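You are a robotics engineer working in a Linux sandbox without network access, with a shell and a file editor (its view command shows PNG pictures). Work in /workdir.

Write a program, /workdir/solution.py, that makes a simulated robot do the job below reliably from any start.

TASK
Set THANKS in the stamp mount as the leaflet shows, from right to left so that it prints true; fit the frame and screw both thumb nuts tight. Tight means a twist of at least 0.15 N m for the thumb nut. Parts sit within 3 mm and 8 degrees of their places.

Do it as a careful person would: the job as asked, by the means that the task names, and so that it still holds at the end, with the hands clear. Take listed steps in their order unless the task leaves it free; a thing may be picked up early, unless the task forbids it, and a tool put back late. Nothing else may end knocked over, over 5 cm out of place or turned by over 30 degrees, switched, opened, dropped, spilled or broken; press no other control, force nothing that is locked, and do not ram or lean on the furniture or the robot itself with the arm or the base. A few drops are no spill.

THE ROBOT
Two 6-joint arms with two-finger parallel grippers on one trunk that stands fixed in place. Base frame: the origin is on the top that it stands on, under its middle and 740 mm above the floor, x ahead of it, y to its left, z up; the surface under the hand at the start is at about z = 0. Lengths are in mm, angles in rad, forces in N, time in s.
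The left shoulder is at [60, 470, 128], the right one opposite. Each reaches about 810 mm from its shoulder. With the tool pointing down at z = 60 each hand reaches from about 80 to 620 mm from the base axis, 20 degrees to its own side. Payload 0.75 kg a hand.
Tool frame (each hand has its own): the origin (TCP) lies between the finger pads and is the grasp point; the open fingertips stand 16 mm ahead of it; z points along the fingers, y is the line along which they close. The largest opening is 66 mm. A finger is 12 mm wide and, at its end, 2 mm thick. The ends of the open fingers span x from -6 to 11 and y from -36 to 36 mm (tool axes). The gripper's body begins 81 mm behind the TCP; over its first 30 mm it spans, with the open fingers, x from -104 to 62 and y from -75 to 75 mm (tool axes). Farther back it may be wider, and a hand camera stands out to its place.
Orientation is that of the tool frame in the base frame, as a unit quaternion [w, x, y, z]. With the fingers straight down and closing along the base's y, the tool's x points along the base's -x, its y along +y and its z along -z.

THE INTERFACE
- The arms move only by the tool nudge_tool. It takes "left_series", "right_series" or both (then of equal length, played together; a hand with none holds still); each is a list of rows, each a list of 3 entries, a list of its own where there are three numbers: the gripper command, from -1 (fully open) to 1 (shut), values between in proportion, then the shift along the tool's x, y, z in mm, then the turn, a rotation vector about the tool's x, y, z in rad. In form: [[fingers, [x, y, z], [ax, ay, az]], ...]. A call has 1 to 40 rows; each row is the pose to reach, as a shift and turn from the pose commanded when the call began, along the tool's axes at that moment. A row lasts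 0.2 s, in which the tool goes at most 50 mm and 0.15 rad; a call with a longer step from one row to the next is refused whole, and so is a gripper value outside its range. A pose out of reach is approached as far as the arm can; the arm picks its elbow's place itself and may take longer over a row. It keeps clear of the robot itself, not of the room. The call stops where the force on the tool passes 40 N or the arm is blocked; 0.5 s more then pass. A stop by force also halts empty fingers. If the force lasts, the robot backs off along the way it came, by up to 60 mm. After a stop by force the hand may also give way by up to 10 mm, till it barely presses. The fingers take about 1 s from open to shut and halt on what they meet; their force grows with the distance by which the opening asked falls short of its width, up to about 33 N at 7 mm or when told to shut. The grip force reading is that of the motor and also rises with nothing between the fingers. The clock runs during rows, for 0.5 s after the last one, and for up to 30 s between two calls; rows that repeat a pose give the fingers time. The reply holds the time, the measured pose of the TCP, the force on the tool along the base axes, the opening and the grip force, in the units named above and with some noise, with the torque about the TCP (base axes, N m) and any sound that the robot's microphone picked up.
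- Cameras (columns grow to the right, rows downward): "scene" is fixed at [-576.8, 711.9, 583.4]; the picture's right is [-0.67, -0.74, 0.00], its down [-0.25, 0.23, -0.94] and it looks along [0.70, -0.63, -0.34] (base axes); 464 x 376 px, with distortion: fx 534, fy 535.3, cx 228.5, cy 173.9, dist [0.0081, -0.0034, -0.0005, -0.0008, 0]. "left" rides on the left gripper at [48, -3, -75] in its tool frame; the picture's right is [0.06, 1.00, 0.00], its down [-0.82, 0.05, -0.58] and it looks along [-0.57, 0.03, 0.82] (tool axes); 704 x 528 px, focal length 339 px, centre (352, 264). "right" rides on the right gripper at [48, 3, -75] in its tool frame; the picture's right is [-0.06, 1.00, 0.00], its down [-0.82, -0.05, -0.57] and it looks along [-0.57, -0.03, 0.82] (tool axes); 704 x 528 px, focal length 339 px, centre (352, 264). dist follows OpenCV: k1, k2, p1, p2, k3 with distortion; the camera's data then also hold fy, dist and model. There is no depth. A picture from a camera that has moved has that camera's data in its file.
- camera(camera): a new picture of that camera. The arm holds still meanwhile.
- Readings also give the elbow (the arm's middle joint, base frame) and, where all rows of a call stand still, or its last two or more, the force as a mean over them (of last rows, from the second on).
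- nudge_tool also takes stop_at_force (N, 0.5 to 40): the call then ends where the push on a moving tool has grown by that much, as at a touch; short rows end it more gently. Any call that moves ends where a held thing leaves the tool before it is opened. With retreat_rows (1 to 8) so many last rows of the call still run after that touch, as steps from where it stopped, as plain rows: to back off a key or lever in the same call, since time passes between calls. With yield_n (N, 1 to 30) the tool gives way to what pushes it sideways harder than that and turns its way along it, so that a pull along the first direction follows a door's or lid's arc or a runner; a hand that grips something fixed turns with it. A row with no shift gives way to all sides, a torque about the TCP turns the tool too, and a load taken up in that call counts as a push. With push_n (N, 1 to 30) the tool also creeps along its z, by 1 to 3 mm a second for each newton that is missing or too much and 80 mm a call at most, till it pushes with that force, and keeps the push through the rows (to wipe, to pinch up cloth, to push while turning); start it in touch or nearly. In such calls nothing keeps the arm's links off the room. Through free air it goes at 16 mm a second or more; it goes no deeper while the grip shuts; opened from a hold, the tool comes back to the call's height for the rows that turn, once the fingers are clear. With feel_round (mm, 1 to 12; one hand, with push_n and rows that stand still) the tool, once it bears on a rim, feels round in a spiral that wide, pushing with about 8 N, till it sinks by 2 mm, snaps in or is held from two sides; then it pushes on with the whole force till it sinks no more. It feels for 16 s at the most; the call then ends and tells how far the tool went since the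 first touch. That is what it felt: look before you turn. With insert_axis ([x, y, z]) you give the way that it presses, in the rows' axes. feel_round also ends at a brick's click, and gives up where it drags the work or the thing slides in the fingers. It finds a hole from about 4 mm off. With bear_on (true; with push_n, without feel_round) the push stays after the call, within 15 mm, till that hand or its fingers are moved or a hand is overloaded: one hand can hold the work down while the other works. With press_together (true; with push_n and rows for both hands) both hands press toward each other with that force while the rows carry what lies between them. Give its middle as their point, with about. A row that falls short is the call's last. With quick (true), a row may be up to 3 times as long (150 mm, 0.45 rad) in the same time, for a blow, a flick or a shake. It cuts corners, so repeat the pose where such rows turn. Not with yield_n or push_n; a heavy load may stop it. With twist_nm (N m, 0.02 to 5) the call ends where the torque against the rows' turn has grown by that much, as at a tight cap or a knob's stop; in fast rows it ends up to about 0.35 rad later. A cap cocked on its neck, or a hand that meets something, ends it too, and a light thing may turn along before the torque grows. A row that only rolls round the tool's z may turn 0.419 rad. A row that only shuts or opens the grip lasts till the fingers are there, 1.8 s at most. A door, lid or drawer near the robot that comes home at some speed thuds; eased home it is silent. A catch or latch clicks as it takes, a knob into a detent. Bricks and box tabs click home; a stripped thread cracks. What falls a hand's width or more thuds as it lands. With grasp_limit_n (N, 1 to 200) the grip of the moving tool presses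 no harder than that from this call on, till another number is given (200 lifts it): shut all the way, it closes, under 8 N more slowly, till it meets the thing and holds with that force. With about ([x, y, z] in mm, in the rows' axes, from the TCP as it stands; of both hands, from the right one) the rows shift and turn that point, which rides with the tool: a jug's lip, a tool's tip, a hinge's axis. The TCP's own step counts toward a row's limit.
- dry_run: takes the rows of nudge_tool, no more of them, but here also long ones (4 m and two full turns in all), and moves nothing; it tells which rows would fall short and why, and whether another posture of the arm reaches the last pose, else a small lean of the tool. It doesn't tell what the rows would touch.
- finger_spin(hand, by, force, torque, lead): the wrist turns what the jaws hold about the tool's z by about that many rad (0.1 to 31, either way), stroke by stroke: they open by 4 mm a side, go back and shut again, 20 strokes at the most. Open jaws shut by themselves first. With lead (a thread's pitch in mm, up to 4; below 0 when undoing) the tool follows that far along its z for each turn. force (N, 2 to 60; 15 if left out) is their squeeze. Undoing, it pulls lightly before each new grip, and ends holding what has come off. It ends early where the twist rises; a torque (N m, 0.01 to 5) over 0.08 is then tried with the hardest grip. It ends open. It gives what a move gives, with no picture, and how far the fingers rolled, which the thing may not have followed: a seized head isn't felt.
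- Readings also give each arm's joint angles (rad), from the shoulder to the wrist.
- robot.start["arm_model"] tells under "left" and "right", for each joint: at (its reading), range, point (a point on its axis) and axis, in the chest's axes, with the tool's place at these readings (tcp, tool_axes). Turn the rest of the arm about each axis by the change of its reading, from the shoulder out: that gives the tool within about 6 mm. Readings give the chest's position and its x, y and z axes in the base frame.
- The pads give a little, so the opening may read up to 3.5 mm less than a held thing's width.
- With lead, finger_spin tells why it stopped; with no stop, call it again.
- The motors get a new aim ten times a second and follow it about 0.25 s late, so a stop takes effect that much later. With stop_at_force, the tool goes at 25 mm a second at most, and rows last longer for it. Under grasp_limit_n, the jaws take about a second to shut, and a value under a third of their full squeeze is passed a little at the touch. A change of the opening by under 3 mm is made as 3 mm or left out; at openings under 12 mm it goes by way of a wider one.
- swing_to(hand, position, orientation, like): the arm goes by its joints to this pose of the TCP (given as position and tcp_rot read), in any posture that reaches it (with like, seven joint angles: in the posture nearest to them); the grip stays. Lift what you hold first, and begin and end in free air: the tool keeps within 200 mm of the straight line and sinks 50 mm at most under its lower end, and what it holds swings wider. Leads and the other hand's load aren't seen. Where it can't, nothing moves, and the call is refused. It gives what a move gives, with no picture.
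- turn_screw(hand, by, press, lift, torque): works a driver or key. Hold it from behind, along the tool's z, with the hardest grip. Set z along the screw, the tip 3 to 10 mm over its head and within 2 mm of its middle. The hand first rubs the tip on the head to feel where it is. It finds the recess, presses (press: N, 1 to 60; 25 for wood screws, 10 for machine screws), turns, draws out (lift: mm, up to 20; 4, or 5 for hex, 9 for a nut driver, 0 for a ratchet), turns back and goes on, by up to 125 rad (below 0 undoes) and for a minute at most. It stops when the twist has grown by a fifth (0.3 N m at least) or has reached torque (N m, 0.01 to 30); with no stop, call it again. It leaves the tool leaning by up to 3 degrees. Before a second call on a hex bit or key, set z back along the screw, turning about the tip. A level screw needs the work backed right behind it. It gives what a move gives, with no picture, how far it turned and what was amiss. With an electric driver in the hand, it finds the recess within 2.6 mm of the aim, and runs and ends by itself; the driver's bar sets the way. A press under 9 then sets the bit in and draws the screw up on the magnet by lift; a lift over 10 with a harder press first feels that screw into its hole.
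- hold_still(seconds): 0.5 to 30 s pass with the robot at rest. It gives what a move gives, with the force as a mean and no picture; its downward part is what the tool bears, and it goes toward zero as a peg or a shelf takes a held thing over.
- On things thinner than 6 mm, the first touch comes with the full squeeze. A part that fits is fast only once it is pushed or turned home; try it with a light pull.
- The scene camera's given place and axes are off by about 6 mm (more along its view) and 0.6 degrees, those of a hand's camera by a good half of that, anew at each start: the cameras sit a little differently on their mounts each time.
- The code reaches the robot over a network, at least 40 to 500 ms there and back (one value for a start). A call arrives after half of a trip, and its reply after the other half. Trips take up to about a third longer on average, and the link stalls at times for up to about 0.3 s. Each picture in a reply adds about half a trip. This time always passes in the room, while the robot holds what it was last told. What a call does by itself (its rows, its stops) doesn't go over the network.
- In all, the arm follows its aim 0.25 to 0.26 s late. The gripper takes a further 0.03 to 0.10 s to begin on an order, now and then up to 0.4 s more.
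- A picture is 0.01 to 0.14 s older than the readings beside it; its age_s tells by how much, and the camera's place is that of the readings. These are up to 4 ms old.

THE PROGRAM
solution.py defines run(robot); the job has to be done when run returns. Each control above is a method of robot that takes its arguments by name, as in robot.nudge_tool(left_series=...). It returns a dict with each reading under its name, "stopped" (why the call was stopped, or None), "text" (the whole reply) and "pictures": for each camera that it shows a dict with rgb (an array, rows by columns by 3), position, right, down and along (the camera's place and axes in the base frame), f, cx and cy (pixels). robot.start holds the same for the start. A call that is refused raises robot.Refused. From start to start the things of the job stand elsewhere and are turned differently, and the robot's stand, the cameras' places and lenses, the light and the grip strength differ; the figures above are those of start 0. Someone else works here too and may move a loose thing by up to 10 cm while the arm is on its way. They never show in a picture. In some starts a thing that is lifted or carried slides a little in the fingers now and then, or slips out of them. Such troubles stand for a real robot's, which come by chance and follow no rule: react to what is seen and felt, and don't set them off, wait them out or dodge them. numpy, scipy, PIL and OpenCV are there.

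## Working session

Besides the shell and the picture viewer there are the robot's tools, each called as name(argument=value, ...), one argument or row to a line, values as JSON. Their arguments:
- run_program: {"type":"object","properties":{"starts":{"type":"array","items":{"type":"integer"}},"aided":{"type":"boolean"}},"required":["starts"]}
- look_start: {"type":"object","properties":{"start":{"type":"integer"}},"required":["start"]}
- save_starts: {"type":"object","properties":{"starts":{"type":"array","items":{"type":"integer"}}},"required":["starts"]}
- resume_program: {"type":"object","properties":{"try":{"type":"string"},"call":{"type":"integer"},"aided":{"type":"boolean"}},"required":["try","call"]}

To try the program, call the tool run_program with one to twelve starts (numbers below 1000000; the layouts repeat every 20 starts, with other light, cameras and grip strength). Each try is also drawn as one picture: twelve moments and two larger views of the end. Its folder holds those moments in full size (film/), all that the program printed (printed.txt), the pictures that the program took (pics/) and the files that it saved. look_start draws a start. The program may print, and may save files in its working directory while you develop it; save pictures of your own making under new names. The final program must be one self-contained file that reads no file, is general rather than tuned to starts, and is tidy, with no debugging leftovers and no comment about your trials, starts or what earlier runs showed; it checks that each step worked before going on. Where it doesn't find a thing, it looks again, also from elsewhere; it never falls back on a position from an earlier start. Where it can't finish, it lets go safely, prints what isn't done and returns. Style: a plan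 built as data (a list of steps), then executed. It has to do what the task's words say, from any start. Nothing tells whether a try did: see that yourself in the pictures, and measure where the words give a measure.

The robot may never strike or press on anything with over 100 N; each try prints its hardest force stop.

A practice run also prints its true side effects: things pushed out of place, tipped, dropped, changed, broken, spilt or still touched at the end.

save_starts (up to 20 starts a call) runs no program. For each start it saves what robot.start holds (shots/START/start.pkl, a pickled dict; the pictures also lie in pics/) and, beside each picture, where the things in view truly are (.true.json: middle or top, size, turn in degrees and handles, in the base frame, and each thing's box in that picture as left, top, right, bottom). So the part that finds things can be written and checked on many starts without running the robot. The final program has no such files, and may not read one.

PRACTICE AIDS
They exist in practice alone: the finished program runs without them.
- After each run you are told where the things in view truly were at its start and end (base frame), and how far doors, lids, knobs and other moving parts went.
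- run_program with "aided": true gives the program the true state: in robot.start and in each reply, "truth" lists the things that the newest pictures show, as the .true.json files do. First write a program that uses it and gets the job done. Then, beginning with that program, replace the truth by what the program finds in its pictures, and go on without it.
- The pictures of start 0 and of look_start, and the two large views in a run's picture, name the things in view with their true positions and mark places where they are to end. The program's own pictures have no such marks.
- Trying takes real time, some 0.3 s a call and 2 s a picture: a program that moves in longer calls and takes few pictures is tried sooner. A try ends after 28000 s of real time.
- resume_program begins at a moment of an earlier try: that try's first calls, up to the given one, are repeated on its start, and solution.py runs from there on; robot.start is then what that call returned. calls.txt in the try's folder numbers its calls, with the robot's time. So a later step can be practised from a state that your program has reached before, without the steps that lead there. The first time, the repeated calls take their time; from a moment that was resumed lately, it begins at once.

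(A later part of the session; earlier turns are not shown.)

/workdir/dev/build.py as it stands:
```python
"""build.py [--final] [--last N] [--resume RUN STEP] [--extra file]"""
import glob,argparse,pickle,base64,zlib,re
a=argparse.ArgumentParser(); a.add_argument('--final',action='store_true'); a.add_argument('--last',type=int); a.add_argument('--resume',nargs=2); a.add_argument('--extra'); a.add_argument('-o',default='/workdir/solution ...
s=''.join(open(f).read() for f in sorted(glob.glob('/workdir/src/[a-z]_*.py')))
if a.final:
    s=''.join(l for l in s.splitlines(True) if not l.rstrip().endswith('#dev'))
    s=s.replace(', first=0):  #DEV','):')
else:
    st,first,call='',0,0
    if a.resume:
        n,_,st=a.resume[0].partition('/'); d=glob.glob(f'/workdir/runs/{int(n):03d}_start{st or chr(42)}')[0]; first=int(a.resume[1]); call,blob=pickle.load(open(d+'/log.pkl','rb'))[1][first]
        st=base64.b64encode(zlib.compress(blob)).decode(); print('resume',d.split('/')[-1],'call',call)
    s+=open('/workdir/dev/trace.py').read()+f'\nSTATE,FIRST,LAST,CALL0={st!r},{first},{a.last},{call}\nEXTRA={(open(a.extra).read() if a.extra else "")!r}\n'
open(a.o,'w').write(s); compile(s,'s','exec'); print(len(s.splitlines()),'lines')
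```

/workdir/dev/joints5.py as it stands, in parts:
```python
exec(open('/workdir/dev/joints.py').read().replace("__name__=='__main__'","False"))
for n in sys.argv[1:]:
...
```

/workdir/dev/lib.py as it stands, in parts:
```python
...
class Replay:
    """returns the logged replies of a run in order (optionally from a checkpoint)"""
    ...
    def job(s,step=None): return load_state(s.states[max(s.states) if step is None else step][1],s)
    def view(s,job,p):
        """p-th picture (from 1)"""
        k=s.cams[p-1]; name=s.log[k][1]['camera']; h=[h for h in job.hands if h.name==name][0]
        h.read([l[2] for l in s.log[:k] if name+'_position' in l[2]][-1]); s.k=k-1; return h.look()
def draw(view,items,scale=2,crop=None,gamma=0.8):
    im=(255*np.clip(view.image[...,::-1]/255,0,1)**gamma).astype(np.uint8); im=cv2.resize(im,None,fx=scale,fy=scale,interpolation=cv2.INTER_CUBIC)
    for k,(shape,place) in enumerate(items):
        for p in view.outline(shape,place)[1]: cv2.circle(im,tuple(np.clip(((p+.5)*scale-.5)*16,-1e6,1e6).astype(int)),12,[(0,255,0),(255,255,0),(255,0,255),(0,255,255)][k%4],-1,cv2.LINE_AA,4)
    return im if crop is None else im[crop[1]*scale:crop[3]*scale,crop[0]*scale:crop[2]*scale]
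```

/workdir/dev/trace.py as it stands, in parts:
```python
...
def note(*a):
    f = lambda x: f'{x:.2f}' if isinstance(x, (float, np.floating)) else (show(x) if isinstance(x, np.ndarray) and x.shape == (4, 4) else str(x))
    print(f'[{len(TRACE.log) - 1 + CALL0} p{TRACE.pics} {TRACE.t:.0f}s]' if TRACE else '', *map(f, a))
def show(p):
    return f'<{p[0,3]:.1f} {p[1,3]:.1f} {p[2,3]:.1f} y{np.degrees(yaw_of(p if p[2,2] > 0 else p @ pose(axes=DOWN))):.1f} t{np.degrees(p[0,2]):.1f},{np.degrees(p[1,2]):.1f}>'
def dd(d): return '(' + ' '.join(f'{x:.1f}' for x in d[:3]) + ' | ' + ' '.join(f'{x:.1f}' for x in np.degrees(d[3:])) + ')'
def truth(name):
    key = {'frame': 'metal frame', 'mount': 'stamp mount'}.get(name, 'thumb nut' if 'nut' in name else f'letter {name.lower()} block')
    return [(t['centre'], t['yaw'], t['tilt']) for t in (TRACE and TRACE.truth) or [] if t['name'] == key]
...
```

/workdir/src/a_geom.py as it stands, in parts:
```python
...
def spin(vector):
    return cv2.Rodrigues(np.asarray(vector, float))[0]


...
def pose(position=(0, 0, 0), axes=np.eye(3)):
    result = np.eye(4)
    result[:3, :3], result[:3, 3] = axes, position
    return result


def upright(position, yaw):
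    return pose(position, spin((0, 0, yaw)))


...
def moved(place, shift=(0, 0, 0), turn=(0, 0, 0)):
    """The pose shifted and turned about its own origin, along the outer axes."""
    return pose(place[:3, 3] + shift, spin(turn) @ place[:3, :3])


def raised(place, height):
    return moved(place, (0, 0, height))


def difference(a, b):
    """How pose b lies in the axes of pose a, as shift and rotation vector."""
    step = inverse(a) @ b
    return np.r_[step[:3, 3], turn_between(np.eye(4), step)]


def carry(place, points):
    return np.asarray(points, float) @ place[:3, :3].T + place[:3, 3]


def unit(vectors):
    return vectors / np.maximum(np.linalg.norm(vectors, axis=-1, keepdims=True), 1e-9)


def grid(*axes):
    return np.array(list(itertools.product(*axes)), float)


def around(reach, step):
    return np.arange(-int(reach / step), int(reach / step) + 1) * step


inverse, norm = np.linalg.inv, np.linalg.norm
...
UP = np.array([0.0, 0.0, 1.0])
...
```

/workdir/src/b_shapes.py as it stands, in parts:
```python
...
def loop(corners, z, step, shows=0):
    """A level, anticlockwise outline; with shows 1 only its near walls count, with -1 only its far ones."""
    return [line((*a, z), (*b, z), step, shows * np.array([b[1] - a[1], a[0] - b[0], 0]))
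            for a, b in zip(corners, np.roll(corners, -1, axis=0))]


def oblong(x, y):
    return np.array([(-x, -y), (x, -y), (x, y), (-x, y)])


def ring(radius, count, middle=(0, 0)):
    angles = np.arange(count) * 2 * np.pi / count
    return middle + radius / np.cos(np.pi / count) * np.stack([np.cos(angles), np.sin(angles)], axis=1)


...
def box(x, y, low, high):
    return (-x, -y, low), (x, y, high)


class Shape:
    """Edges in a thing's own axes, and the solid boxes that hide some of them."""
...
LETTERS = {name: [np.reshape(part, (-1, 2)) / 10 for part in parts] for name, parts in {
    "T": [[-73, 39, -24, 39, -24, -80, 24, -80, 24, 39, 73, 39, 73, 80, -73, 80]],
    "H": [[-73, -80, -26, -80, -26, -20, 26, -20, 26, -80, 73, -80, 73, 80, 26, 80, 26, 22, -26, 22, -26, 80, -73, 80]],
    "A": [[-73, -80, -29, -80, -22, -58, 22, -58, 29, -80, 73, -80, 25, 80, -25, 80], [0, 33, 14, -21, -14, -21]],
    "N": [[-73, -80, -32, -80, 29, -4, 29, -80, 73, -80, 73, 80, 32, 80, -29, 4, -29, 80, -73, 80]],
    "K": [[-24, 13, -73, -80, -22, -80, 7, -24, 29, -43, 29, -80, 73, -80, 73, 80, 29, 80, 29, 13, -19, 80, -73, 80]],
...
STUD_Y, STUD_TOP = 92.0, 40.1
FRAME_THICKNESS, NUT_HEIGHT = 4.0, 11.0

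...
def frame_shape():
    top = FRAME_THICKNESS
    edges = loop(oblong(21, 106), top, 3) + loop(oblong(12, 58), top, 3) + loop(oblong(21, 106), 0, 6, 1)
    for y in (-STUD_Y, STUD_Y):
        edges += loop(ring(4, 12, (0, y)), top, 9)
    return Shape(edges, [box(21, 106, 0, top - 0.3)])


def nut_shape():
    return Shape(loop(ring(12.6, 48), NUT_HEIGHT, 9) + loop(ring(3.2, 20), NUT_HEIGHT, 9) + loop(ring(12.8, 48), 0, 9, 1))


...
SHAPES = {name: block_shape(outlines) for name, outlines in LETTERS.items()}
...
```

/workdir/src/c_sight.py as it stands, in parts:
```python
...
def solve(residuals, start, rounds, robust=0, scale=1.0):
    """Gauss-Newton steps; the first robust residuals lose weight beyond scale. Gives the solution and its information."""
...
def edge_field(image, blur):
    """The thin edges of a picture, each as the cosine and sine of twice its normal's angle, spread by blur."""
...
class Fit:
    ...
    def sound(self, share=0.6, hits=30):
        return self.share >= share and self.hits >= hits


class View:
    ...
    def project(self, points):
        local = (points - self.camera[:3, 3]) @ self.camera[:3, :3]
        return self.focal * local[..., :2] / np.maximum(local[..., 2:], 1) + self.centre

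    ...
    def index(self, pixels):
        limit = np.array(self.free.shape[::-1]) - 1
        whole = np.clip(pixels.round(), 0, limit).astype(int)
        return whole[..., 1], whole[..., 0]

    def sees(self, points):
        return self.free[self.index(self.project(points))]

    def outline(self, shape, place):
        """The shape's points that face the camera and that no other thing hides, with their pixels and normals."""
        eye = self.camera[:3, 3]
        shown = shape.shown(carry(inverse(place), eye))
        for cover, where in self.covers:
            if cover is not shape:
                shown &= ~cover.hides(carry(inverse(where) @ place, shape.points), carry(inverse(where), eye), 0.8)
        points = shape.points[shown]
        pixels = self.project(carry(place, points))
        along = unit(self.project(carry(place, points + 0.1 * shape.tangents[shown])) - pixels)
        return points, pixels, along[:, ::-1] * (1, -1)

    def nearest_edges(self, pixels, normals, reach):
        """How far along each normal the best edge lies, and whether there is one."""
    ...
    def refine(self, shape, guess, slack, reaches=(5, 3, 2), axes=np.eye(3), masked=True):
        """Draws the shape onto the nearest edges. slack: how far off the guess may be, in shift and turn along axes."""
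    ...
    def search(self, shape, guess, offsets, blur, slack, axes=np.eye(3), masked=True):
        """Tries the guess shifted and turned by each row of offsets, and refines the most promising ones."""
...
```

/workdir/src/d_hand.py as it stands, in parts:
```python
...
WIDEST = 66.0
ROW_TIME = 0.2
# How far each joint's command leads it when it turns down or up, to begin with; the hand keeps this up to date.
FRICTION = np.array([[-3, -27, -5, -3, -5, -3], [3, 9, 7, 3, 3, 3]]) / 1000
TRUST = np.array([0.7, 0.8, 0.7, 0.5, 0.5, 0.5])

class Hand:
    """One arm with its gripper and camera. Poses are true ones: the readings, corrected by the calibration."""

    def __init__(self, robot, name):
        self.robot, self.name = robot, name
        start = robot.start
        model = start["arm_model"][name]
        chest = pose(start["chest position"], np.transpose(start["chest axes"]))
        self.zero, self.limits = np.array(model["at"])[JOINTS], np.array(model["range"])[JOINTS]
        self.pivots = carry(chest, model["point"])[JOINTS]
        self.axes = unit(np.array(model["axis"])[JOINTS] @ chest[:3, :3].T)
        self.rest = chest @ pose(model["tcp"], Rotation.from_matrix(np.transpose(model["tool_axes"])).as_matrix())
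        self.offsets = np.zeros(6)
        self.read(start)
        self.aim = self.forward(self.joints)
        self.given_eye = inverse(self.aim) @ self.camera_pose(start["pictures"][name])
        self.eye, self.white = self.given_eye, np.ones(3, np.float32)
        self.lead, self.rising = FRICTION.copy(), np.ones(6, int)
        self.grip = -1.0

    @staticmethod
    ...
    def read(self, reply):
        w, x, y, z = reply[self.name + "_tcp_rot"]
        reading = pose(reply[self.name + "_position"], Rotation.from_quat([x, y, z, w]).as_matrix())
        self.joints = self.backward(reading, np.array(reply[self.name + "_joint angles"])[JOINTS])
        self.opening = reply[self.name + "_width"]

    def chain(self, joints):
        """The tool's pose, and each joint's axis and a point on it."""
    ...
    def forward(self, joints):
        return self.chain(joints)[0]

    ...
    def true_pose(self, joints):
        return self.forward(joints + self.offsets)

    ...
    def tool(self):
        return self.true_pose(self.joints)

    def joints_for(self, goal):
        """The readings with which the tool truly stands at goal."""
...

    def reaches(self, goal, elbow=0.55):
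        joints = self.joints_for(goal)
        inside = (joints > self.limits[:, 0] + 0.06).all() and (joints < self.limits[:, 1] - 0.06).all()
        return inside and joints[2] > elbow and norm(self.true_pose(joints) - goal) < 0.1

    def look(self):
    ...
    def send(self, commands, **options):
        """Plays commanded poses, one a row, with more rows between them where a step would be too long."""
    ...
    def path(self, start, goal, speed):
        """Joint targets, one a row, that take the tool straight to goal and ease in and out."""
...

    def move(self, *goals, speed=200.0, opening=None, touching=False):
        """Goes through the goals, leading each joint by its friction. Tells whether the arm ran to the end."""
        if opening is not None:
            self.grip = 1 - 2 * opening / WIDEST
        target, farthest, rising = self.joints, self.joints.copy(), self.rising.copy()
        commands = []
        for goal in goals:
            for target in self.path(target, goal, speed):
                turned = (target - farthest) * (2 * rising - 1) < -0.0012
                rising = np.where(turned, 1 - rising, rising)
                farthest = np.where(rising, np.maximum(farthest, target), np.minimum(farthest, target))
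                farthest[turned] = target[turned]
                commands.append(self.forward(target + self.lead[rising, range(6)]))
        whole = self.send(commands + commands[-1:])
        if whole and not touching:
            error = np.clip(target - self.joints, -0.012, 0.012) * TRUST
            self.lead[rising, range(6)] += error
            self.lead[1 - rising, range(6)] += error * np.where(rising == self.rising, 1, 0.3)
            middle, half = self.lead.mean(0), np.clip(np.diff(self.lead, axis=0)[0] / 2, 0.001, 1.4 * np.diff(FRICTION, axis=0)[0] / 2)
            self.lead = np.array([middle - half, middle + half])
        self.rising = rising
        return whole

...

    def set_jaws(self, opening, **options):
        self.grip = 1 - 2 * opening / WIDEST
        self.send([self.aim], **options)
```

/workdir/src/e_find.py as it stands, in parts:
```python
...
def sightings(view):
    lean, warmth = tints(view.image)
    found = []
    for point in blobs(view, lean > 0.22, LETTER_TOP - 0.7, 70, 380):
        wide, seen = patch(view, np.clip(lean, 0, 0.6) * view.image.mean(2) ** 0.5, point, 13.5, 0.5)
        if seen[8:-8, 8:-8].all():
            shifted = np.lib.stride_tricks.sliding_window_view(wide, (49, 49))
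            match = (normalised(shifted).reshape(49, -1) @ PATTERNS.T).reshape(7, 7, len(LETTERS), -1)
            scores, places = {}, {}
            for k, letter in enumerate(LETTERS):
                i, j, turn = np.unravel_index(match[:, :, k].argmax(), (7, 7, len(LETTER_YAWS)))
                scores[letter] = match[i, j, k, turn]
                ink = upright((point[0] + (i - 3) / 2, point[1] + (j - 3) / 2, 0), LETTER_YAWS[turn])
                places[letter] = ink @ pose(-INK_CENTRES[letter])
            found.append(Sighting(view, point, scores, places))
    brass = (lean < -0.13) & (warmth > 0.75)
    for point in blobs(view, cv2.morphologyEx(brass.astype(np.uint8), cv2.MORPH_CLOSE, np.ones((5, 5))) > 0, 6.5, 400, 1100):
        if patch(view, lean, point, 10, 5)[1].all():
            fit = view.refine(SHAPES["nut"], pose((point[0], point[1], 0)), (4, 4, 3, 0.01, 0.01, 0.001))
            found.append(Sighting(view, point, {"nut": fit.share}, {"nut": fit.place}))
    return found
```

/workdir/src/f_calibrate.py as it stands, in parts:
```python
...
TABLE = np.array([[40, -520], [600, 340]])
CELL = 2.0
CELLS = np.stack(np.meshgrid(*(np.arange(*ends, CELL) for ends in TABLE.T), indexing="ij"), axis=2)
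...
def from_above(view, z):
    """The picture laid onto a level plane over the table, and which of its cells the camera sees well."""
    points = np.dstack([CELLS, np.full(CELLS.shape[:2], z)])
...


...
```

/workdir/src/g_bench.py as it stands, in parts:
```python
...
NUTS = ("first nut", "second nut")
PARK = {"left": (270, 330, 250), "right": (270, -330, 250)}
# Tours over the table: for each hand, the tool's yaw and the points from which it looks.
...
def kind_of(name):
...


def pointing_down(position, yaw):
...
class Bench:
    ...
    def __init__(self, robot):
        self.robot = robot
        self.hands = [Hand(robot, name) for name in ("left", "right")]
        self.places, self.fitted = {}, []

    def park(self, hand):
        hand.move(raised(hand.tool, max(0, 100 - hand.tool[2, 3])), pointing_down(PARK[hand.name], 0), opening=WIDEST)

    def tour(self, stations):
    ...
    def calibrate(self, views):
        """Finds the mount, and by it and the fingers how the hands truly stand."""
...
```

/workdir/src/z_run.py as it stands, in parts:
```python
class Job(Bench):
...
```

```bash
cd /workdir
python3 - <<'E'
p='/workdir/src/d_hand.py'; s=open(p).read()
a=s.index('# How far each joint'); b=s.index('class Hand')
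s=s[:a]+'''# How far a joint's command has to lead it, for the arm's weight and for friction: a fixed part, and a part that grows
# with each mm that the elbow stands out from the shoulder.
SAG = np.array([[0, -13.5, -5.2, 0, -1.3, 0], [0, -0.059, 0, 0, 0, 0]]) / 1000
FRICTION = np.array([[3, 13.3, 7.8, 3, 3.9, 4], [0, 0.031, 0, 0, 0, 0]]) / 1000


'''+s[b:]
s=s.replace('''        self.lead, self.rising = FRICTION.copy(), np.ones(6, int)
        self.grip = -1.0
''','''        self.grip, self.aim_known = -1.0, False
''')
s=s.replace('''                self.aim = self.forward(self.joints)
                return False''','''                self.aim, self.aim_known = self.forward(self.joints), False
                return False''')
a=s.index('    def move(self'); b=s.index('    def set_jaws')
s=s[:a]+'''    def command_for(self, joints, senses):
        """The pose to command so that the joints come to these readings, each turning in its sense (0: at rest)."""
        place, _, pivots = self.chain(joints)
        load = np.array([1, (pivots[2] - pivots[1])[:2] @ unit((place[:3, 3] - pivots[0])[:2])])
        return self.forward(joints + load @ SAG + senses * (load @ FRICTION))

    def move(self, *goals, speed=200.0, opening=None):
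        """Goes through the goals, leading each joint by its friction. Tells whether the arm ran to the end."""
        if opening is not None:
            self.grip = 1 - 2 * opening / WIDEST
        target, farthest, senses, commands = self.joints, self.joints, np.zeros(6), []
        for goal in goals:
            for target in self.path(target, goal, speed):
                step = target - farthest
                senses = np.where(abs(step) > 0.0012, np.sign(step), senses)
                farthest = np.where(step * senses > 0, target, farthest)
                commands.append(self.command_for(target, senses))
        return self.send(commands + commands[-1:])

    def settle(self, goal, within=(1.2, 1.2, 1.5), tries=5, **options):
        """Moves to goal, and corrects until the tool is that near to it along each of its axes."""
        shift = np.zeros(3)
        for attempt in range(tries):
            self.move(moved(goal, shift), **options)
            error = difference(goal, self.tool)
            if (abs(error[:3]) < within).all() and norm(error[3:]) < 0.015:
                return True
            shift += np.clip(goal[:3, 3] - self.tool[:3, 3], -3, 3) / (attempt + 2.5)
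        note('settle off', dd(error))  #dev
        return False

    def swing(self, goal):
        """Goes to goal through free air, by a call that leaves no doubt about the commanded pose."""
        joints = self.joints_for(goal)
        self.aim = self.command_for(joints, 0)
        x, y, z, w = Rotation.from_matrix(self.aim[:3, :3]).as_quat().tolist()
        self.read(self.robot.swing_to(hand=self.name, position=self.aim[:3, 3].tolist(), orientation=[w, x, y, z],
                                      like=np.insert(joints, 2, 0).tolist()))
        self.aim_known = True

    def rise(self, height, **options):
        """Goes straight up to that height, unless the tool is higher."""
        if self.tool[2, 3] < height - 5:
            self.move(raised(self.tool, height - self.tool[2, 3]), **options)
        if not self.aim_known:
            self.swing(self.tool)

'''+s[b:]
open(p,'w').write(s)
p='/workdir/src/g_bench.py'; s=open(p).read()
s=s.replace('''        hand.move(raised(hand.tool, max(0, 100 - hand.tool[2, 3])), pointing_down(PARK[hand.name], 0), opening=WIDEST)
''','''        hand.rise(CLEAR_HEIGHT)
        hand.move(pointing_down(PARK[hand.name], 0), opening=WIDEST)
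''')
s=s.replace('''PARK = {''','''CLEAR_HEIGHT = 90.0
PARK = {''')
open(p,'w').write(s)
E
cat > dev/t_views.py <<'E'
exec(open('/workdir/dev/lib.py').read())
import sys
R=Replay(sys.argv[1]); job=R.job(); ims=[]
for p in map(int,sys.argv[2].split(',')):
    v=R.view(job,p); ims.append(draw(v,[(SHAPES['mount'],job.places['mount'])],1))
while len(ims)%2: ims.append(ims[0]*0)
cv2.imwrite('dev/m1.png',np.vstack([np.hstack(ims[k:k+2]) for k in range(0,len(ims),2)]))
E
python3 dev/t_views.py 8/7 5,10,15,16,17,18
```

```text
(no output)
```

View /workdir/dev/m1.png

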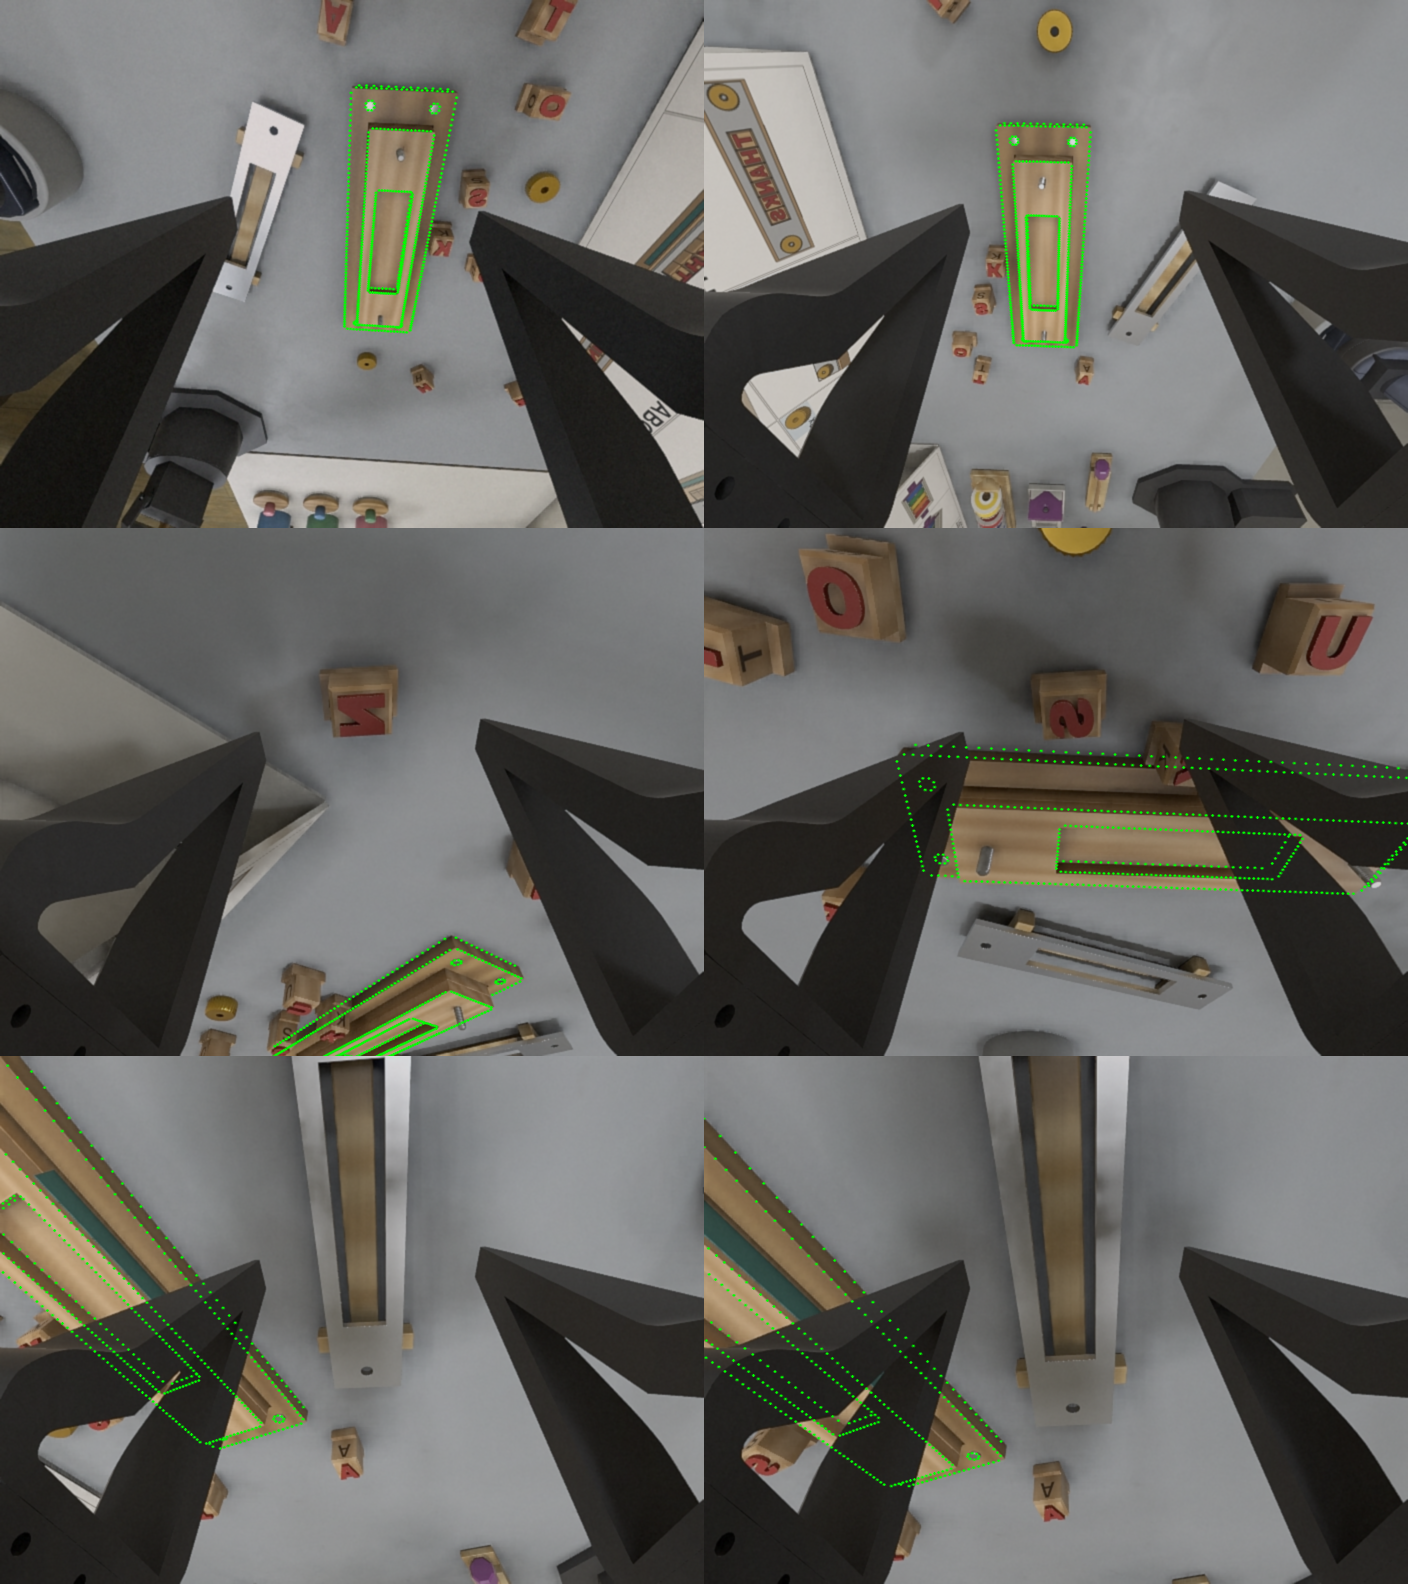

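```bash
cd /workdir && cat > dev/dims.py <<'E'
exec(open('/workdir/dev/lib.py').read())
def dims(build,p0,items,slack=(5,5,5,.02,.02,.1),reaches=(4,3,2,2)):
    p=np.array(p0,float); places=[g for v,g in items]
    for reach in reaches:
        sh=build(p); places=[v.refine(sh,g,slack,(reach,reach)).place for (v,_),g in zip(items,places)]; data=[]
        for (v,_),g in zip(items,places):
            shown=sh.shown(carry(inverse(g),v.camera[:3,3])); idx=np.where(shown)[0]; pts,px,nr=v.outline(sh,g); ins=v.free[v.index(px)]
            off,f=v.nearest_edges(px[ins],nr[ins],reach); data.append((idx[ins][f],px[ins][f]+off[f,None]*nr[ins][f],nr[ins][f]))
        def res(x):
            s=build(x[:len(p)]); d=x[len(p):].reshape(-1,6)
            return np.concatenate([((v.project(carry(moved(g,e[:3],e[3:]),s.points[i]))-t)*n).sum(1) for (v,_),g,e,(i,t,n) in zip(items,places,d,data)]+[(d/np.array([5,5,0.7,.005,.005,.1])).ravel(),(x[:len(p)]-p)/3])
        x,_=solve(res,np.r_[p,np.zeros(6*len(items))],3,sum(len(d[0]) for d in data),0.5); p=x[:len(p)]
    return p,places
def truth_of(R,name):
    T={}
    for l in R.log:
        for t in l[2].get('truth') or []:
            if t['name']==name: T[tuple(t['centre'])]=t
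    return list(T.values())
if __name__=='__main__':
    fi=[];ni=[]
    for n,fp,np_ in(('8/7',(16,17,18,12,13),(19,5,9)),('8/12',(17,18,10,11),(19,20))):
        R=Replay(n); job=R.job(); t=truth_of(R,'metal frame')[0]
        for p in fp:
            v=R.view(job,p); g=upright((*t['centre'][:2],12),np.radians(t['yaw']+90))
            f=v.search(SHAPES['frame'],g,grid(around(6,1.5),around(6,1.5),[0],[0],[0],around(.03,.015)),1.5,(3,3,1,.005,.005,.05)); print(n,p,show(f.place),f.hits,round(f.share,2),t['centre'],t['yaw'])
            if f.share>.5: fi.append((v,f.place))
        for p in np_:
            v=R.view(job,p)
            for s in sightings(v):
                if s.kind=='nut' and s.scores['nut']>.45: print(n,p,show(s.places['nut']),s.scores); ni.append((v,s.places['nut']))
    def fb(p):
        u=lambda c,k:c*0+c
        e=loop(oblong(21,106),4,3)+loop(oblong(12,58),4,3)+loop(oblong(21,106),0,6,1)+loop(ring(4,12,(0,92)),4,9)+loop(ring(4,12,(0,-92)),4,9)
        s=Shape(e,[box(21,106,0,3.7)]); n=np.cumsum([len(a[0]) for a in e]); P=s.points
        P[:n[3],:2]*=(p[0]/21,p[1]/106); P[n[3]:n[7],:2]*=(p[2]/12,p[3]/58); P[n[7]:n[11],:2]*=(p[0]/21,p[1]/106)
        for a,b,c in((n[11],n[23],92),(n[23],n[35],-92)): P[a:b,:2]=(P[a:b,:2]-(0,c))*p[4]/4+(0,c*p[5]/92)
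        return s
    p,pl=dims(fb,[21,106,12,58,4,92],fi); print('frame',p)
    def nb(p): return Shape(loop(ring(p[0],48),11,9)+loop(ring(p[1],20),11,9)+loop(ring(p[2],48),p[3],9,1))
    q,nl=dims(nb,[12.6,3.2,12.8,0],ni); print('nut',q)
    ims=[]
    for (v,_),g in list(zip(ni,nl))[:8]:
        c=v.project(carry(g,[0,0,6])).astype(int); c=np.clip(c,60,[644,468]); ims+=[np.vstack([draw(v,it,3,(c[0]-58,c[1]-58,c[0]+58,c[1]+58)) for it in([],[(nb(q),g)])])]
    cv2.imwrite('dev/m1.png',np.hstack(ims[:5]))
E
python3 dev/dims.py
```

```text
8/7 16 <202.6 -56.3 11.2 y-21.8 t-0.4,-0.4> 274 0.84 [200.0, -55.0, 14.0] -112.0
8/7 17 <201.3 -57.2 11.3 y-21.7 t-0.1,-0.0> 216 0.96 [200.0, -55.0, 14.0] -112.0
8/7 18 <201.3 -56.6 11.3 y-21.7 t-0.1,0.1> 193 0.89 [200.0, -55.0, 14.0] -112.0
8/7 12 <202.6 -56.8 10.4 y-21.7 t-0.1,-0.1> 242 0.83 [200.0, -55.0, 14.0] -112.0
8/7 13 <202.9 -56.8 11.4 y-21.7 t-0.1,0.1> 222 0.86 [200.0, -55.0, 14.0] -112.0
8/7 19 <327.7 -270.5 -1.1 y-0.0 t0.3,0.1> {'nut': 0.7045454545454546}
8/7 5 <471.2 -13.9 -4.2 y0.0 t0.3,-0.2> {'nut': 0.9340659340659341}
8/7 5 <329.3 -273.8 -2.7 y0.0 t0.0,-0.4> {'nut': 0.967032967032967}
8/7 9 <329.3 -269.1 -7.6 y0.0 t-0.1,0.1> {'nut': 0.8863636363636364}
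8/12 17 <151.9 -142.4 12.6 y-25.2 t0.1,-0.1> 205 0.96 [153.0, -144.0, 14.0] -115.0
8/12 18 <152.0 -141.7 12.2 y-25.3 t0.0,-0.0> 171 0.8 [153.0, -144.0, 14.0] -115.0
8/12 10 <152.5 -142.5 11.5 y-25.3 t0.1,-0.1> 204 0.89 [153.0, -144.0, 14.0] -115.0
8/12 11 <152.7 -142.6 12.4 y-25.2 t0.1,-0.1> 206 0.91 [153.0, -144.0, 14.0] -115.0
8/12 20 <334.8 -432.6 -3.6 y-0.0 t-0.1,0.3> {'nut': 0.8181818181818182}
frame [ 21.03 106.07  11.84  58.21   3.4   91.98]
nut [12.65  3.23 12.35 -0.09]
```

View /workdir/dev/m1.png

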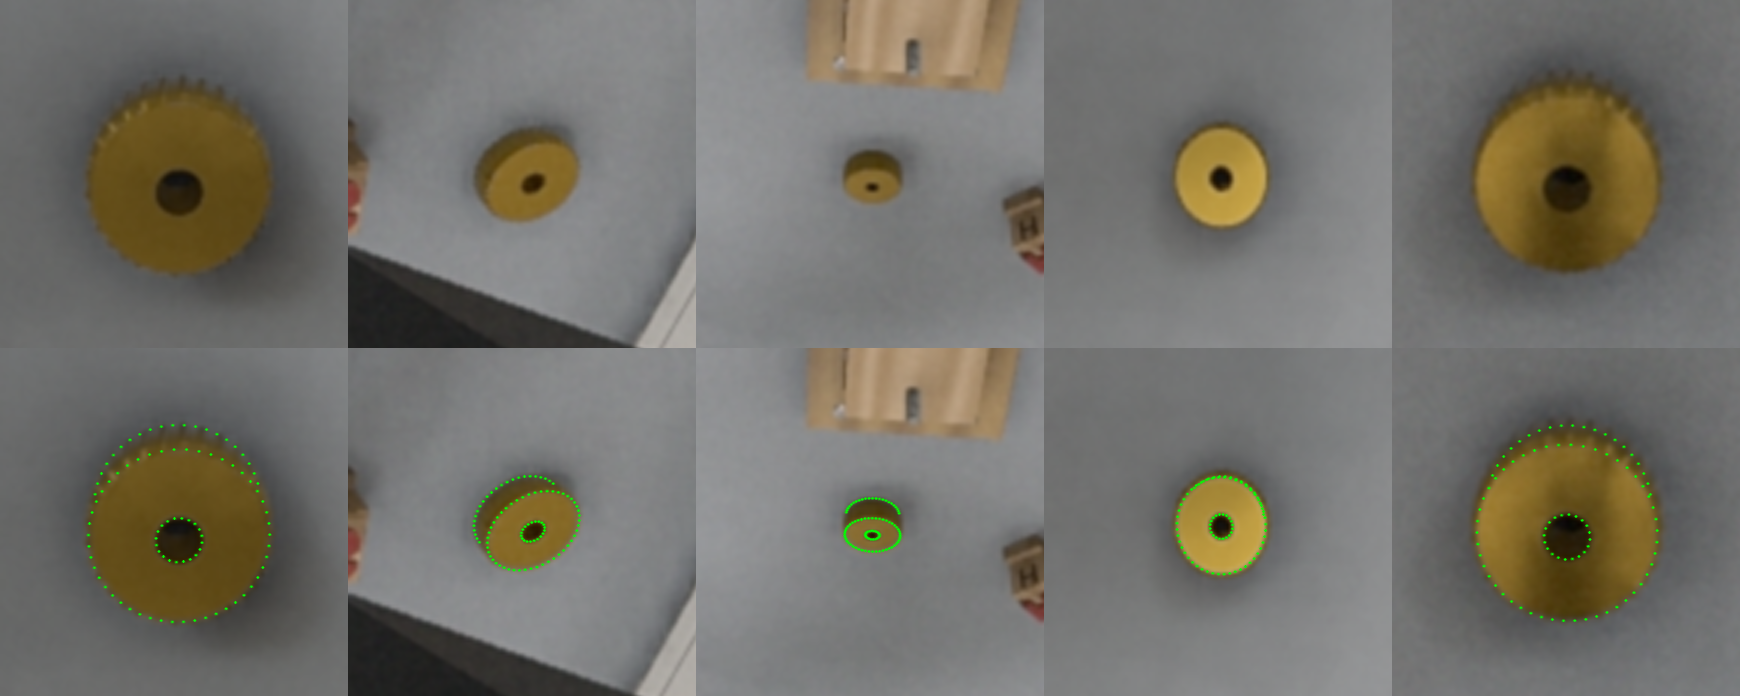

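```bash
cd /workdir && python3 - <<'E'
p='/workdir/src/b_shapes.py'; s=open(p).read()
s=s.replace("oblong(12, 58), top","oblong(11.8, 58.2), top").replace("ring(4, 12, (0, y))","ring(3.4, 12, (0, y))")
s=s.replace("ring(12.6, 48), NUT_HEIGHT, 9) + loop(ring(3.2, 20), NUT_HEIGHT, 9) + loop(ring(12.8, 48), 0, 9, 1)","ring(12.3, 48), NUT_HEIGHT, 9) + loop(ring(3.1, 20), NUT_HEIGHT, 9) + loop(ring(12.2, 48), 0, 9, 1)")
s=s.replace("FRAME_THICKNESS, NUT_HEIGHT = 4.0, 11.0","FRAME_THICKNESS, FRAME_SEAT, REST_HEIGHT, NUT_HEIGHT = 4.0, 25.7, 12.0, 11.0")
open(p,'w').write(s)
p='/workdir/src/e_find.py'; s=open(p).read()
s=s.replace("(4, 4, 3, 0.01, 0.01, 0.001)","(4, 4, 0.5, 0.005, 0.005, 0.001)")
open(p,'w').write(s)
p='/workdir/src/d_hand.py'; s=open(p).read()
s=s.replace('''    def reaches(self, goal, elbow=0.55):
        joints = self.joints_for(goal)
        inside = (joints > self.limits[:, 0] + 0.06).all() and (joints < self.limits[:, 1] - 0.06).all()
        return inside and joints[2] > elbow and norm(self.true_pose(joints) - goal) < 0.1
''','''    def reaches(self, goal):
        if norm(carry(goal, self.wrist) - self.pivots[1]) > self.span:
            return False
        joints = self.joints_for(goal)
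        inside = (joints > self.limits[:, 0] + 0.08).all() and (joints < self.limits[:, 1] - 0.08).all()
        return inside and norm(self.true_pose(joints) - goal) < 0.1
''')
s=s.replace('''        self.offsets = np.zeros(6)
''','''        self.wrist = carry(inverse(self.rest), self.pivots[4]) * UP
        self.span = norm(carry(self.forward(np.array([0, 0, STRAIGHTEST, 0, 0, 0])), self.wrist) - self.pivots[1])
        self.offsets = np.zeros(6)
''')
s=s.replace("ROW_TIME = 0.2\n","ROW_TIME = 0.2\nSTRAIGHTEST = 0.52\n")
s=s.replace('''    def move(self, *goals, speed=200.0, opening=None):
        """Goes through the goals, leading each joint by its friction. Tells whether the arm ran to the end."""
        if opening is not None:
            self.grip = 1 - 2 * opening / WIDEST
        target, farthest, senses, commands = self.joints, self.joints, np.zeros(6), []
''','''    def move(self, *goals, speed=200.0, opening=None, pressing=False):
        """Goes through the goals, leading each joint by its friction; pressing, it goes on from its last goal."""
        if opening is not None:
            self.grip = 1 - 2 * opening / WIDEST
        target, senses = self.last_goal if pressing else (self.joints, np.zeros(6))
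        farthest, commands = target, []
''')
s=s.replace('''        return self.send(commands + commands[-1:])
''','''        self.last_goal = target, senses
        return self.send(commands + commands[-1:])
''')
s=s.replace("self.grip, self.aim_known = -1.0, False","self.grip, self.aim_known, self.last_goal = -1.0, False, None")
open(p,'w').write(s)
E
cat >> src/f_calibrate.py <<'E'


def find_frame(views, mount):
    """Matches the frame's outline against all edges as seen from above, and fits it where it matches best."""
    field, count, shape = 0, 0.5, SHAPES["frame"]
    for view in views:
        image, seen = from_above(view, REST_HEIGHT + FRAME_THICKNESS)
        field, count = field + edge_field(image, 1.0) * seen[..., None], count + seen
    on_mount = (abs((CELLS - mount[:2, 3]) @ mount[:2, :2]) < (46, 139)).all(2)
    field = np.float32(field * (~on_mount / count)[..., None])
    peaks = []
    for yaw in np.arange(-np.pi / 2, np.pi / 2, 0.035):
        points, along = (part @ spin((0, 0, yaw)).T for part in (shape.points, shape.tangents))
        pattern = np.zeros((111, 111, 2), np.float32)
        cells = (points[:, :2] / CELL + 55).round().astype(int)
        pattern[cells[:, 0], cells[:, 1]] = np.c_[along[:, 0] ** 2 - along[:, 1] ** 2, -2 * along[:, 0] * along[:, 1]]
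        match = sum(cv2.filter2D(field[..., k], -1, pattern[..., k], borderType=cv2.BORDER_CONSTANT) for k in (0, 1))
        peaks.append((match.max(), (*CELLS.reshape(-1, 2)[match.argmax()], REST_HEIGHT), yaw))
    for _, position, yaw in sorted(peaks, reverse=True)[:8]:
        guess = upright(position, yaw)
        for view in sorted(views, key=lambda view: -view.shown_size(shape, guess))[:2]:
            fit = view.search(shape, guess, LEVEL_OFFSETS, 1.5, LEVEL_SLACK)
            if fit.sound(0.7, 120):
                return fit.place
    return None


LEVEL_OFFSETS = grid(around(6, 1.5), around(6, 1.5), [0], [0], [0], around(0.045, 0.015))
LEVEL_SLACK = (3, 3, 1, 0.005, 0.005, 0.05)
E
python3 - <<'E'
p='/workdir/src/c_sight.py'; s=open(p).read()
s=s.replace('''    def outline(self, shape, place):''','''    def shown_size(self, shape, place):
        """How much of the shape is in sight, and how near."""
        return self.sees(carry(place, shape.points)).mean() ** 2 / norm(place[:3, 3] - self.camera[:3, 3])

    def outline(self, shape, place):''')
open(p,'w').write(s)
E
cat >> src/g_bench.py <<'E'

    def take_stock(self, views):
        """Notes where the loose things stand that the pictures show."""
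        groups = []
        seen = [sighting for view in views for sighting in sightings(view) if self.is_loose(sighting)]
        for sighting in sorted(seen, key=lambda s: norm(s.point - s.view.camera[:3, 3])):
            alike = [g for g in groups if g[0].scores.keys() == sighting.scores.keys() and norm(g[0].point - sighting.point) < 14]
            if alike:
                alike[0].append(sighting)
            else:
                groups.append([sighting])
        names = [name for name in (*LETTERS, *NUTS) if name not in self.fitted]
        merits = np.array([[np.mean([s.scores.get(kind_of(name), 0) for s in group[:3]]) - SURE[name in NUTS]
                            for name in names] for group in groups]).reshape(-1, len(names))
        for name in names:
            self.places.pop(name, None)
        for k, n in zip(*linear_sum_assignment(np.maximum(merits, 0), maximize=True)):
            if merits[k, n] > 0:
                self.places[names[n]] = groups[k][0].places[kind_of(names[n])]
                note(names[n], self.places[names[n]], merits[k, n], len(groups[k]), truth(names[n]))  #dev
        if "frame" not in self.fitted:
            self.places.pop("frame", None)
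            frame = find_frame(views, self.places["mount"])
            if frame is not None:
                self.places["frame"] = frame
                self.places.setdefault("rest", raised(frame, -REST_HEIGHT))
                note('frame', frame, truth('frame'))  #dev

    def is_loose(self, sighting):
        """Whether it is near enough the work to belong to it, and not on the mount."""
        on_mount = (abs(carry(inverse(self.places["mount"]), sighting.point)[:2]) < (36, 129)).all()
        return not on_mount and (TABLE[0] < sighting.point[:2]).all() and (sighting.point[:2] < TABLE[1]).all()
E
sed -i 's/^CLEAR_HEIGHT = 90.0/CLEAR_HEIGHT = 90.0\nSURE = {False: 0.88, True: 0.5}/' src/g_bench.py
sed -i 's/self.places, self.fitted = {}, \[\]/self.places, self.fitted = {"pole": STILL}, []/' src/g_bench.py
cat > dev/t_stock.py <<'E'
exec(open('/workdir/dev/lib.py').read())
import sys,time
for n in sys.argv[1:]:
    R=Replay(n); job=Job(R); views=[R.view(job,p) for p in range(1,14)]; t0=time.time()
    job.calibrate(views); t1=time.time(); job.take_stock(views); print(n,'times',t1-t0,time.time()-t1,[h.span for h in job.hands],job.hands[0].wrist)
E
python3 dev/t_stock.py 8/7 8/12
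```

```text
 mount <337.6 -71.7 0.0 y0.0 t0.0,0.0> [] 6 13
 left [-23.  -1.   2.  63.  -3. -39.] (-0.7 -3.8 6.3 | 0.0 0.2 -0.1) [np.float64(0.5), np.float64(0.4), np.float64(0.4), np.float64(1.0), np.float64(0.9), np.float64(0.9), np.float64(1.1), np.float64(2.0)]
 right [ 11.   0.   1. -34. -10. -65.] (-4.7 0.3 -4.1 | -0.0 -0.2 -0.0) [np.float64(0.5), np.float64(0.5), np.float64(0.5), np.float64(0.6), np.float64(0.9), np.float64(1.3), np.float64(0.7), np.float64(0.9), np.float64(0.6), np.float64(0.7), np.float64(1.4)]
 A <285.4 104.1 0.0 y170.0 t0.0,0.0> 0.10 8 []
 K <388.0 -67.6 0.0 y0.0 t0.0,0.0> 0.10 11 []
 T <423.7 109.4 0.0 y-15.0 t0.0,0.0> 0.10 5 []
 H <407.1 -291.6 0.0 y-140.0 t0.0,0.0> 0.10 2 []
 O <441.5 57.6 0.0 y80.0 t0.0,0.0> 0.09 4 []
 first nut <328.6 -270.3 -0.3 y0.0 t-0.0,-0.0> 0.45 5 []
 U <438.4 -97.7 0.0 y-85.0 t0.0,0.0> 0.11 6 []
 S <407.7 -14.3 0.0 y5.0 t0.0,0.0> 0.06 7 []
 second nut <468.7 -12.1 0.1 y0.0 t0.1,-0.1> 0.37 2 []
 N <544.6 -309.4 0.0 y130.0 t0.0,0.0> 0.10 3 []
 frame <202.8 -56.4 12.3 y-21.7 t0.0,-0.1> []
8/7 times 8.265411376953125 4.553770542144775 [np.float64(597.8851184351176), np.float64(597.9583523856493)] [  -0.      0.   -199.72]
 mount <284.4 -167.5 0.0 y0.1 t0.0,0.0> [] 6 13
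 left [  8.  -1.   5. -34.   9. -30.] (3.1 -0.3 -2.2 | 0.2 0.4 0.1) [np.float64(0.5), np.float64(0.5), np.float64(0.6), np.float64(1.3), np.float64(0.7), np.float64(1.5), np.float64(1.3), np.float64(0.9)]
 right [ -6.   3.  -3.  29.   4. -16.] (2.3 -0.4 1.6 | 0.1 -0.3 -0.3) [np.float64(0.7), np.float64(0.8), np.float64(0.7), np.float64(0.8), np.float64(0.6), np.float64(0.6), np.float64(1.2), np.float64(1.1), np.float64(1.3), np.float64(1.3), np.float64(1.1)]
 N <245.0 -364.4 0.0 y120.0 t0.0,0.0> 0.10 3 []
 U <384.2 -193.2 0.0 y-85.0 t0.0,0.0> 0.10 8 []
 K <386.5 -96.4 0.0 y-150.0 t0.0,0.0> 0.10 11 []
 H <386.7 53.9 0.0 y-135.0 t0.0,0.0> 0.10 10 []
 O <387.9 -37.3 0.0 y90.0 t0.0,0.0> 0.10 10 []
 S <402.6 -325.9 0.0 y-75.0 t0.0,0.0> 0.09 2 []
 first nut <335.5 -433.6 -0.2 y0.0 t0.0,0.1> 0.41 1 []
 T <357.8 5.7 0.0 y100.0 t0.0,0.0> 0.10 11 []
 A <437.4 85.5 0.0 y140.0 t0.0,0.0> 0.09 6 []
 second nut <270.6 55.5 0.1 y-0.0 t-0.0,-0.0> 0.41 8 []
 frame <152.6 -141.2 12.0 y-25.3 t-0.1,-0.2> []
8/12 times 9.178714990615845 4.46650767326355 [np.float64(597.9238316459961), np.float64(597.966411908606)] [  -0.      0.   -199.82]
```

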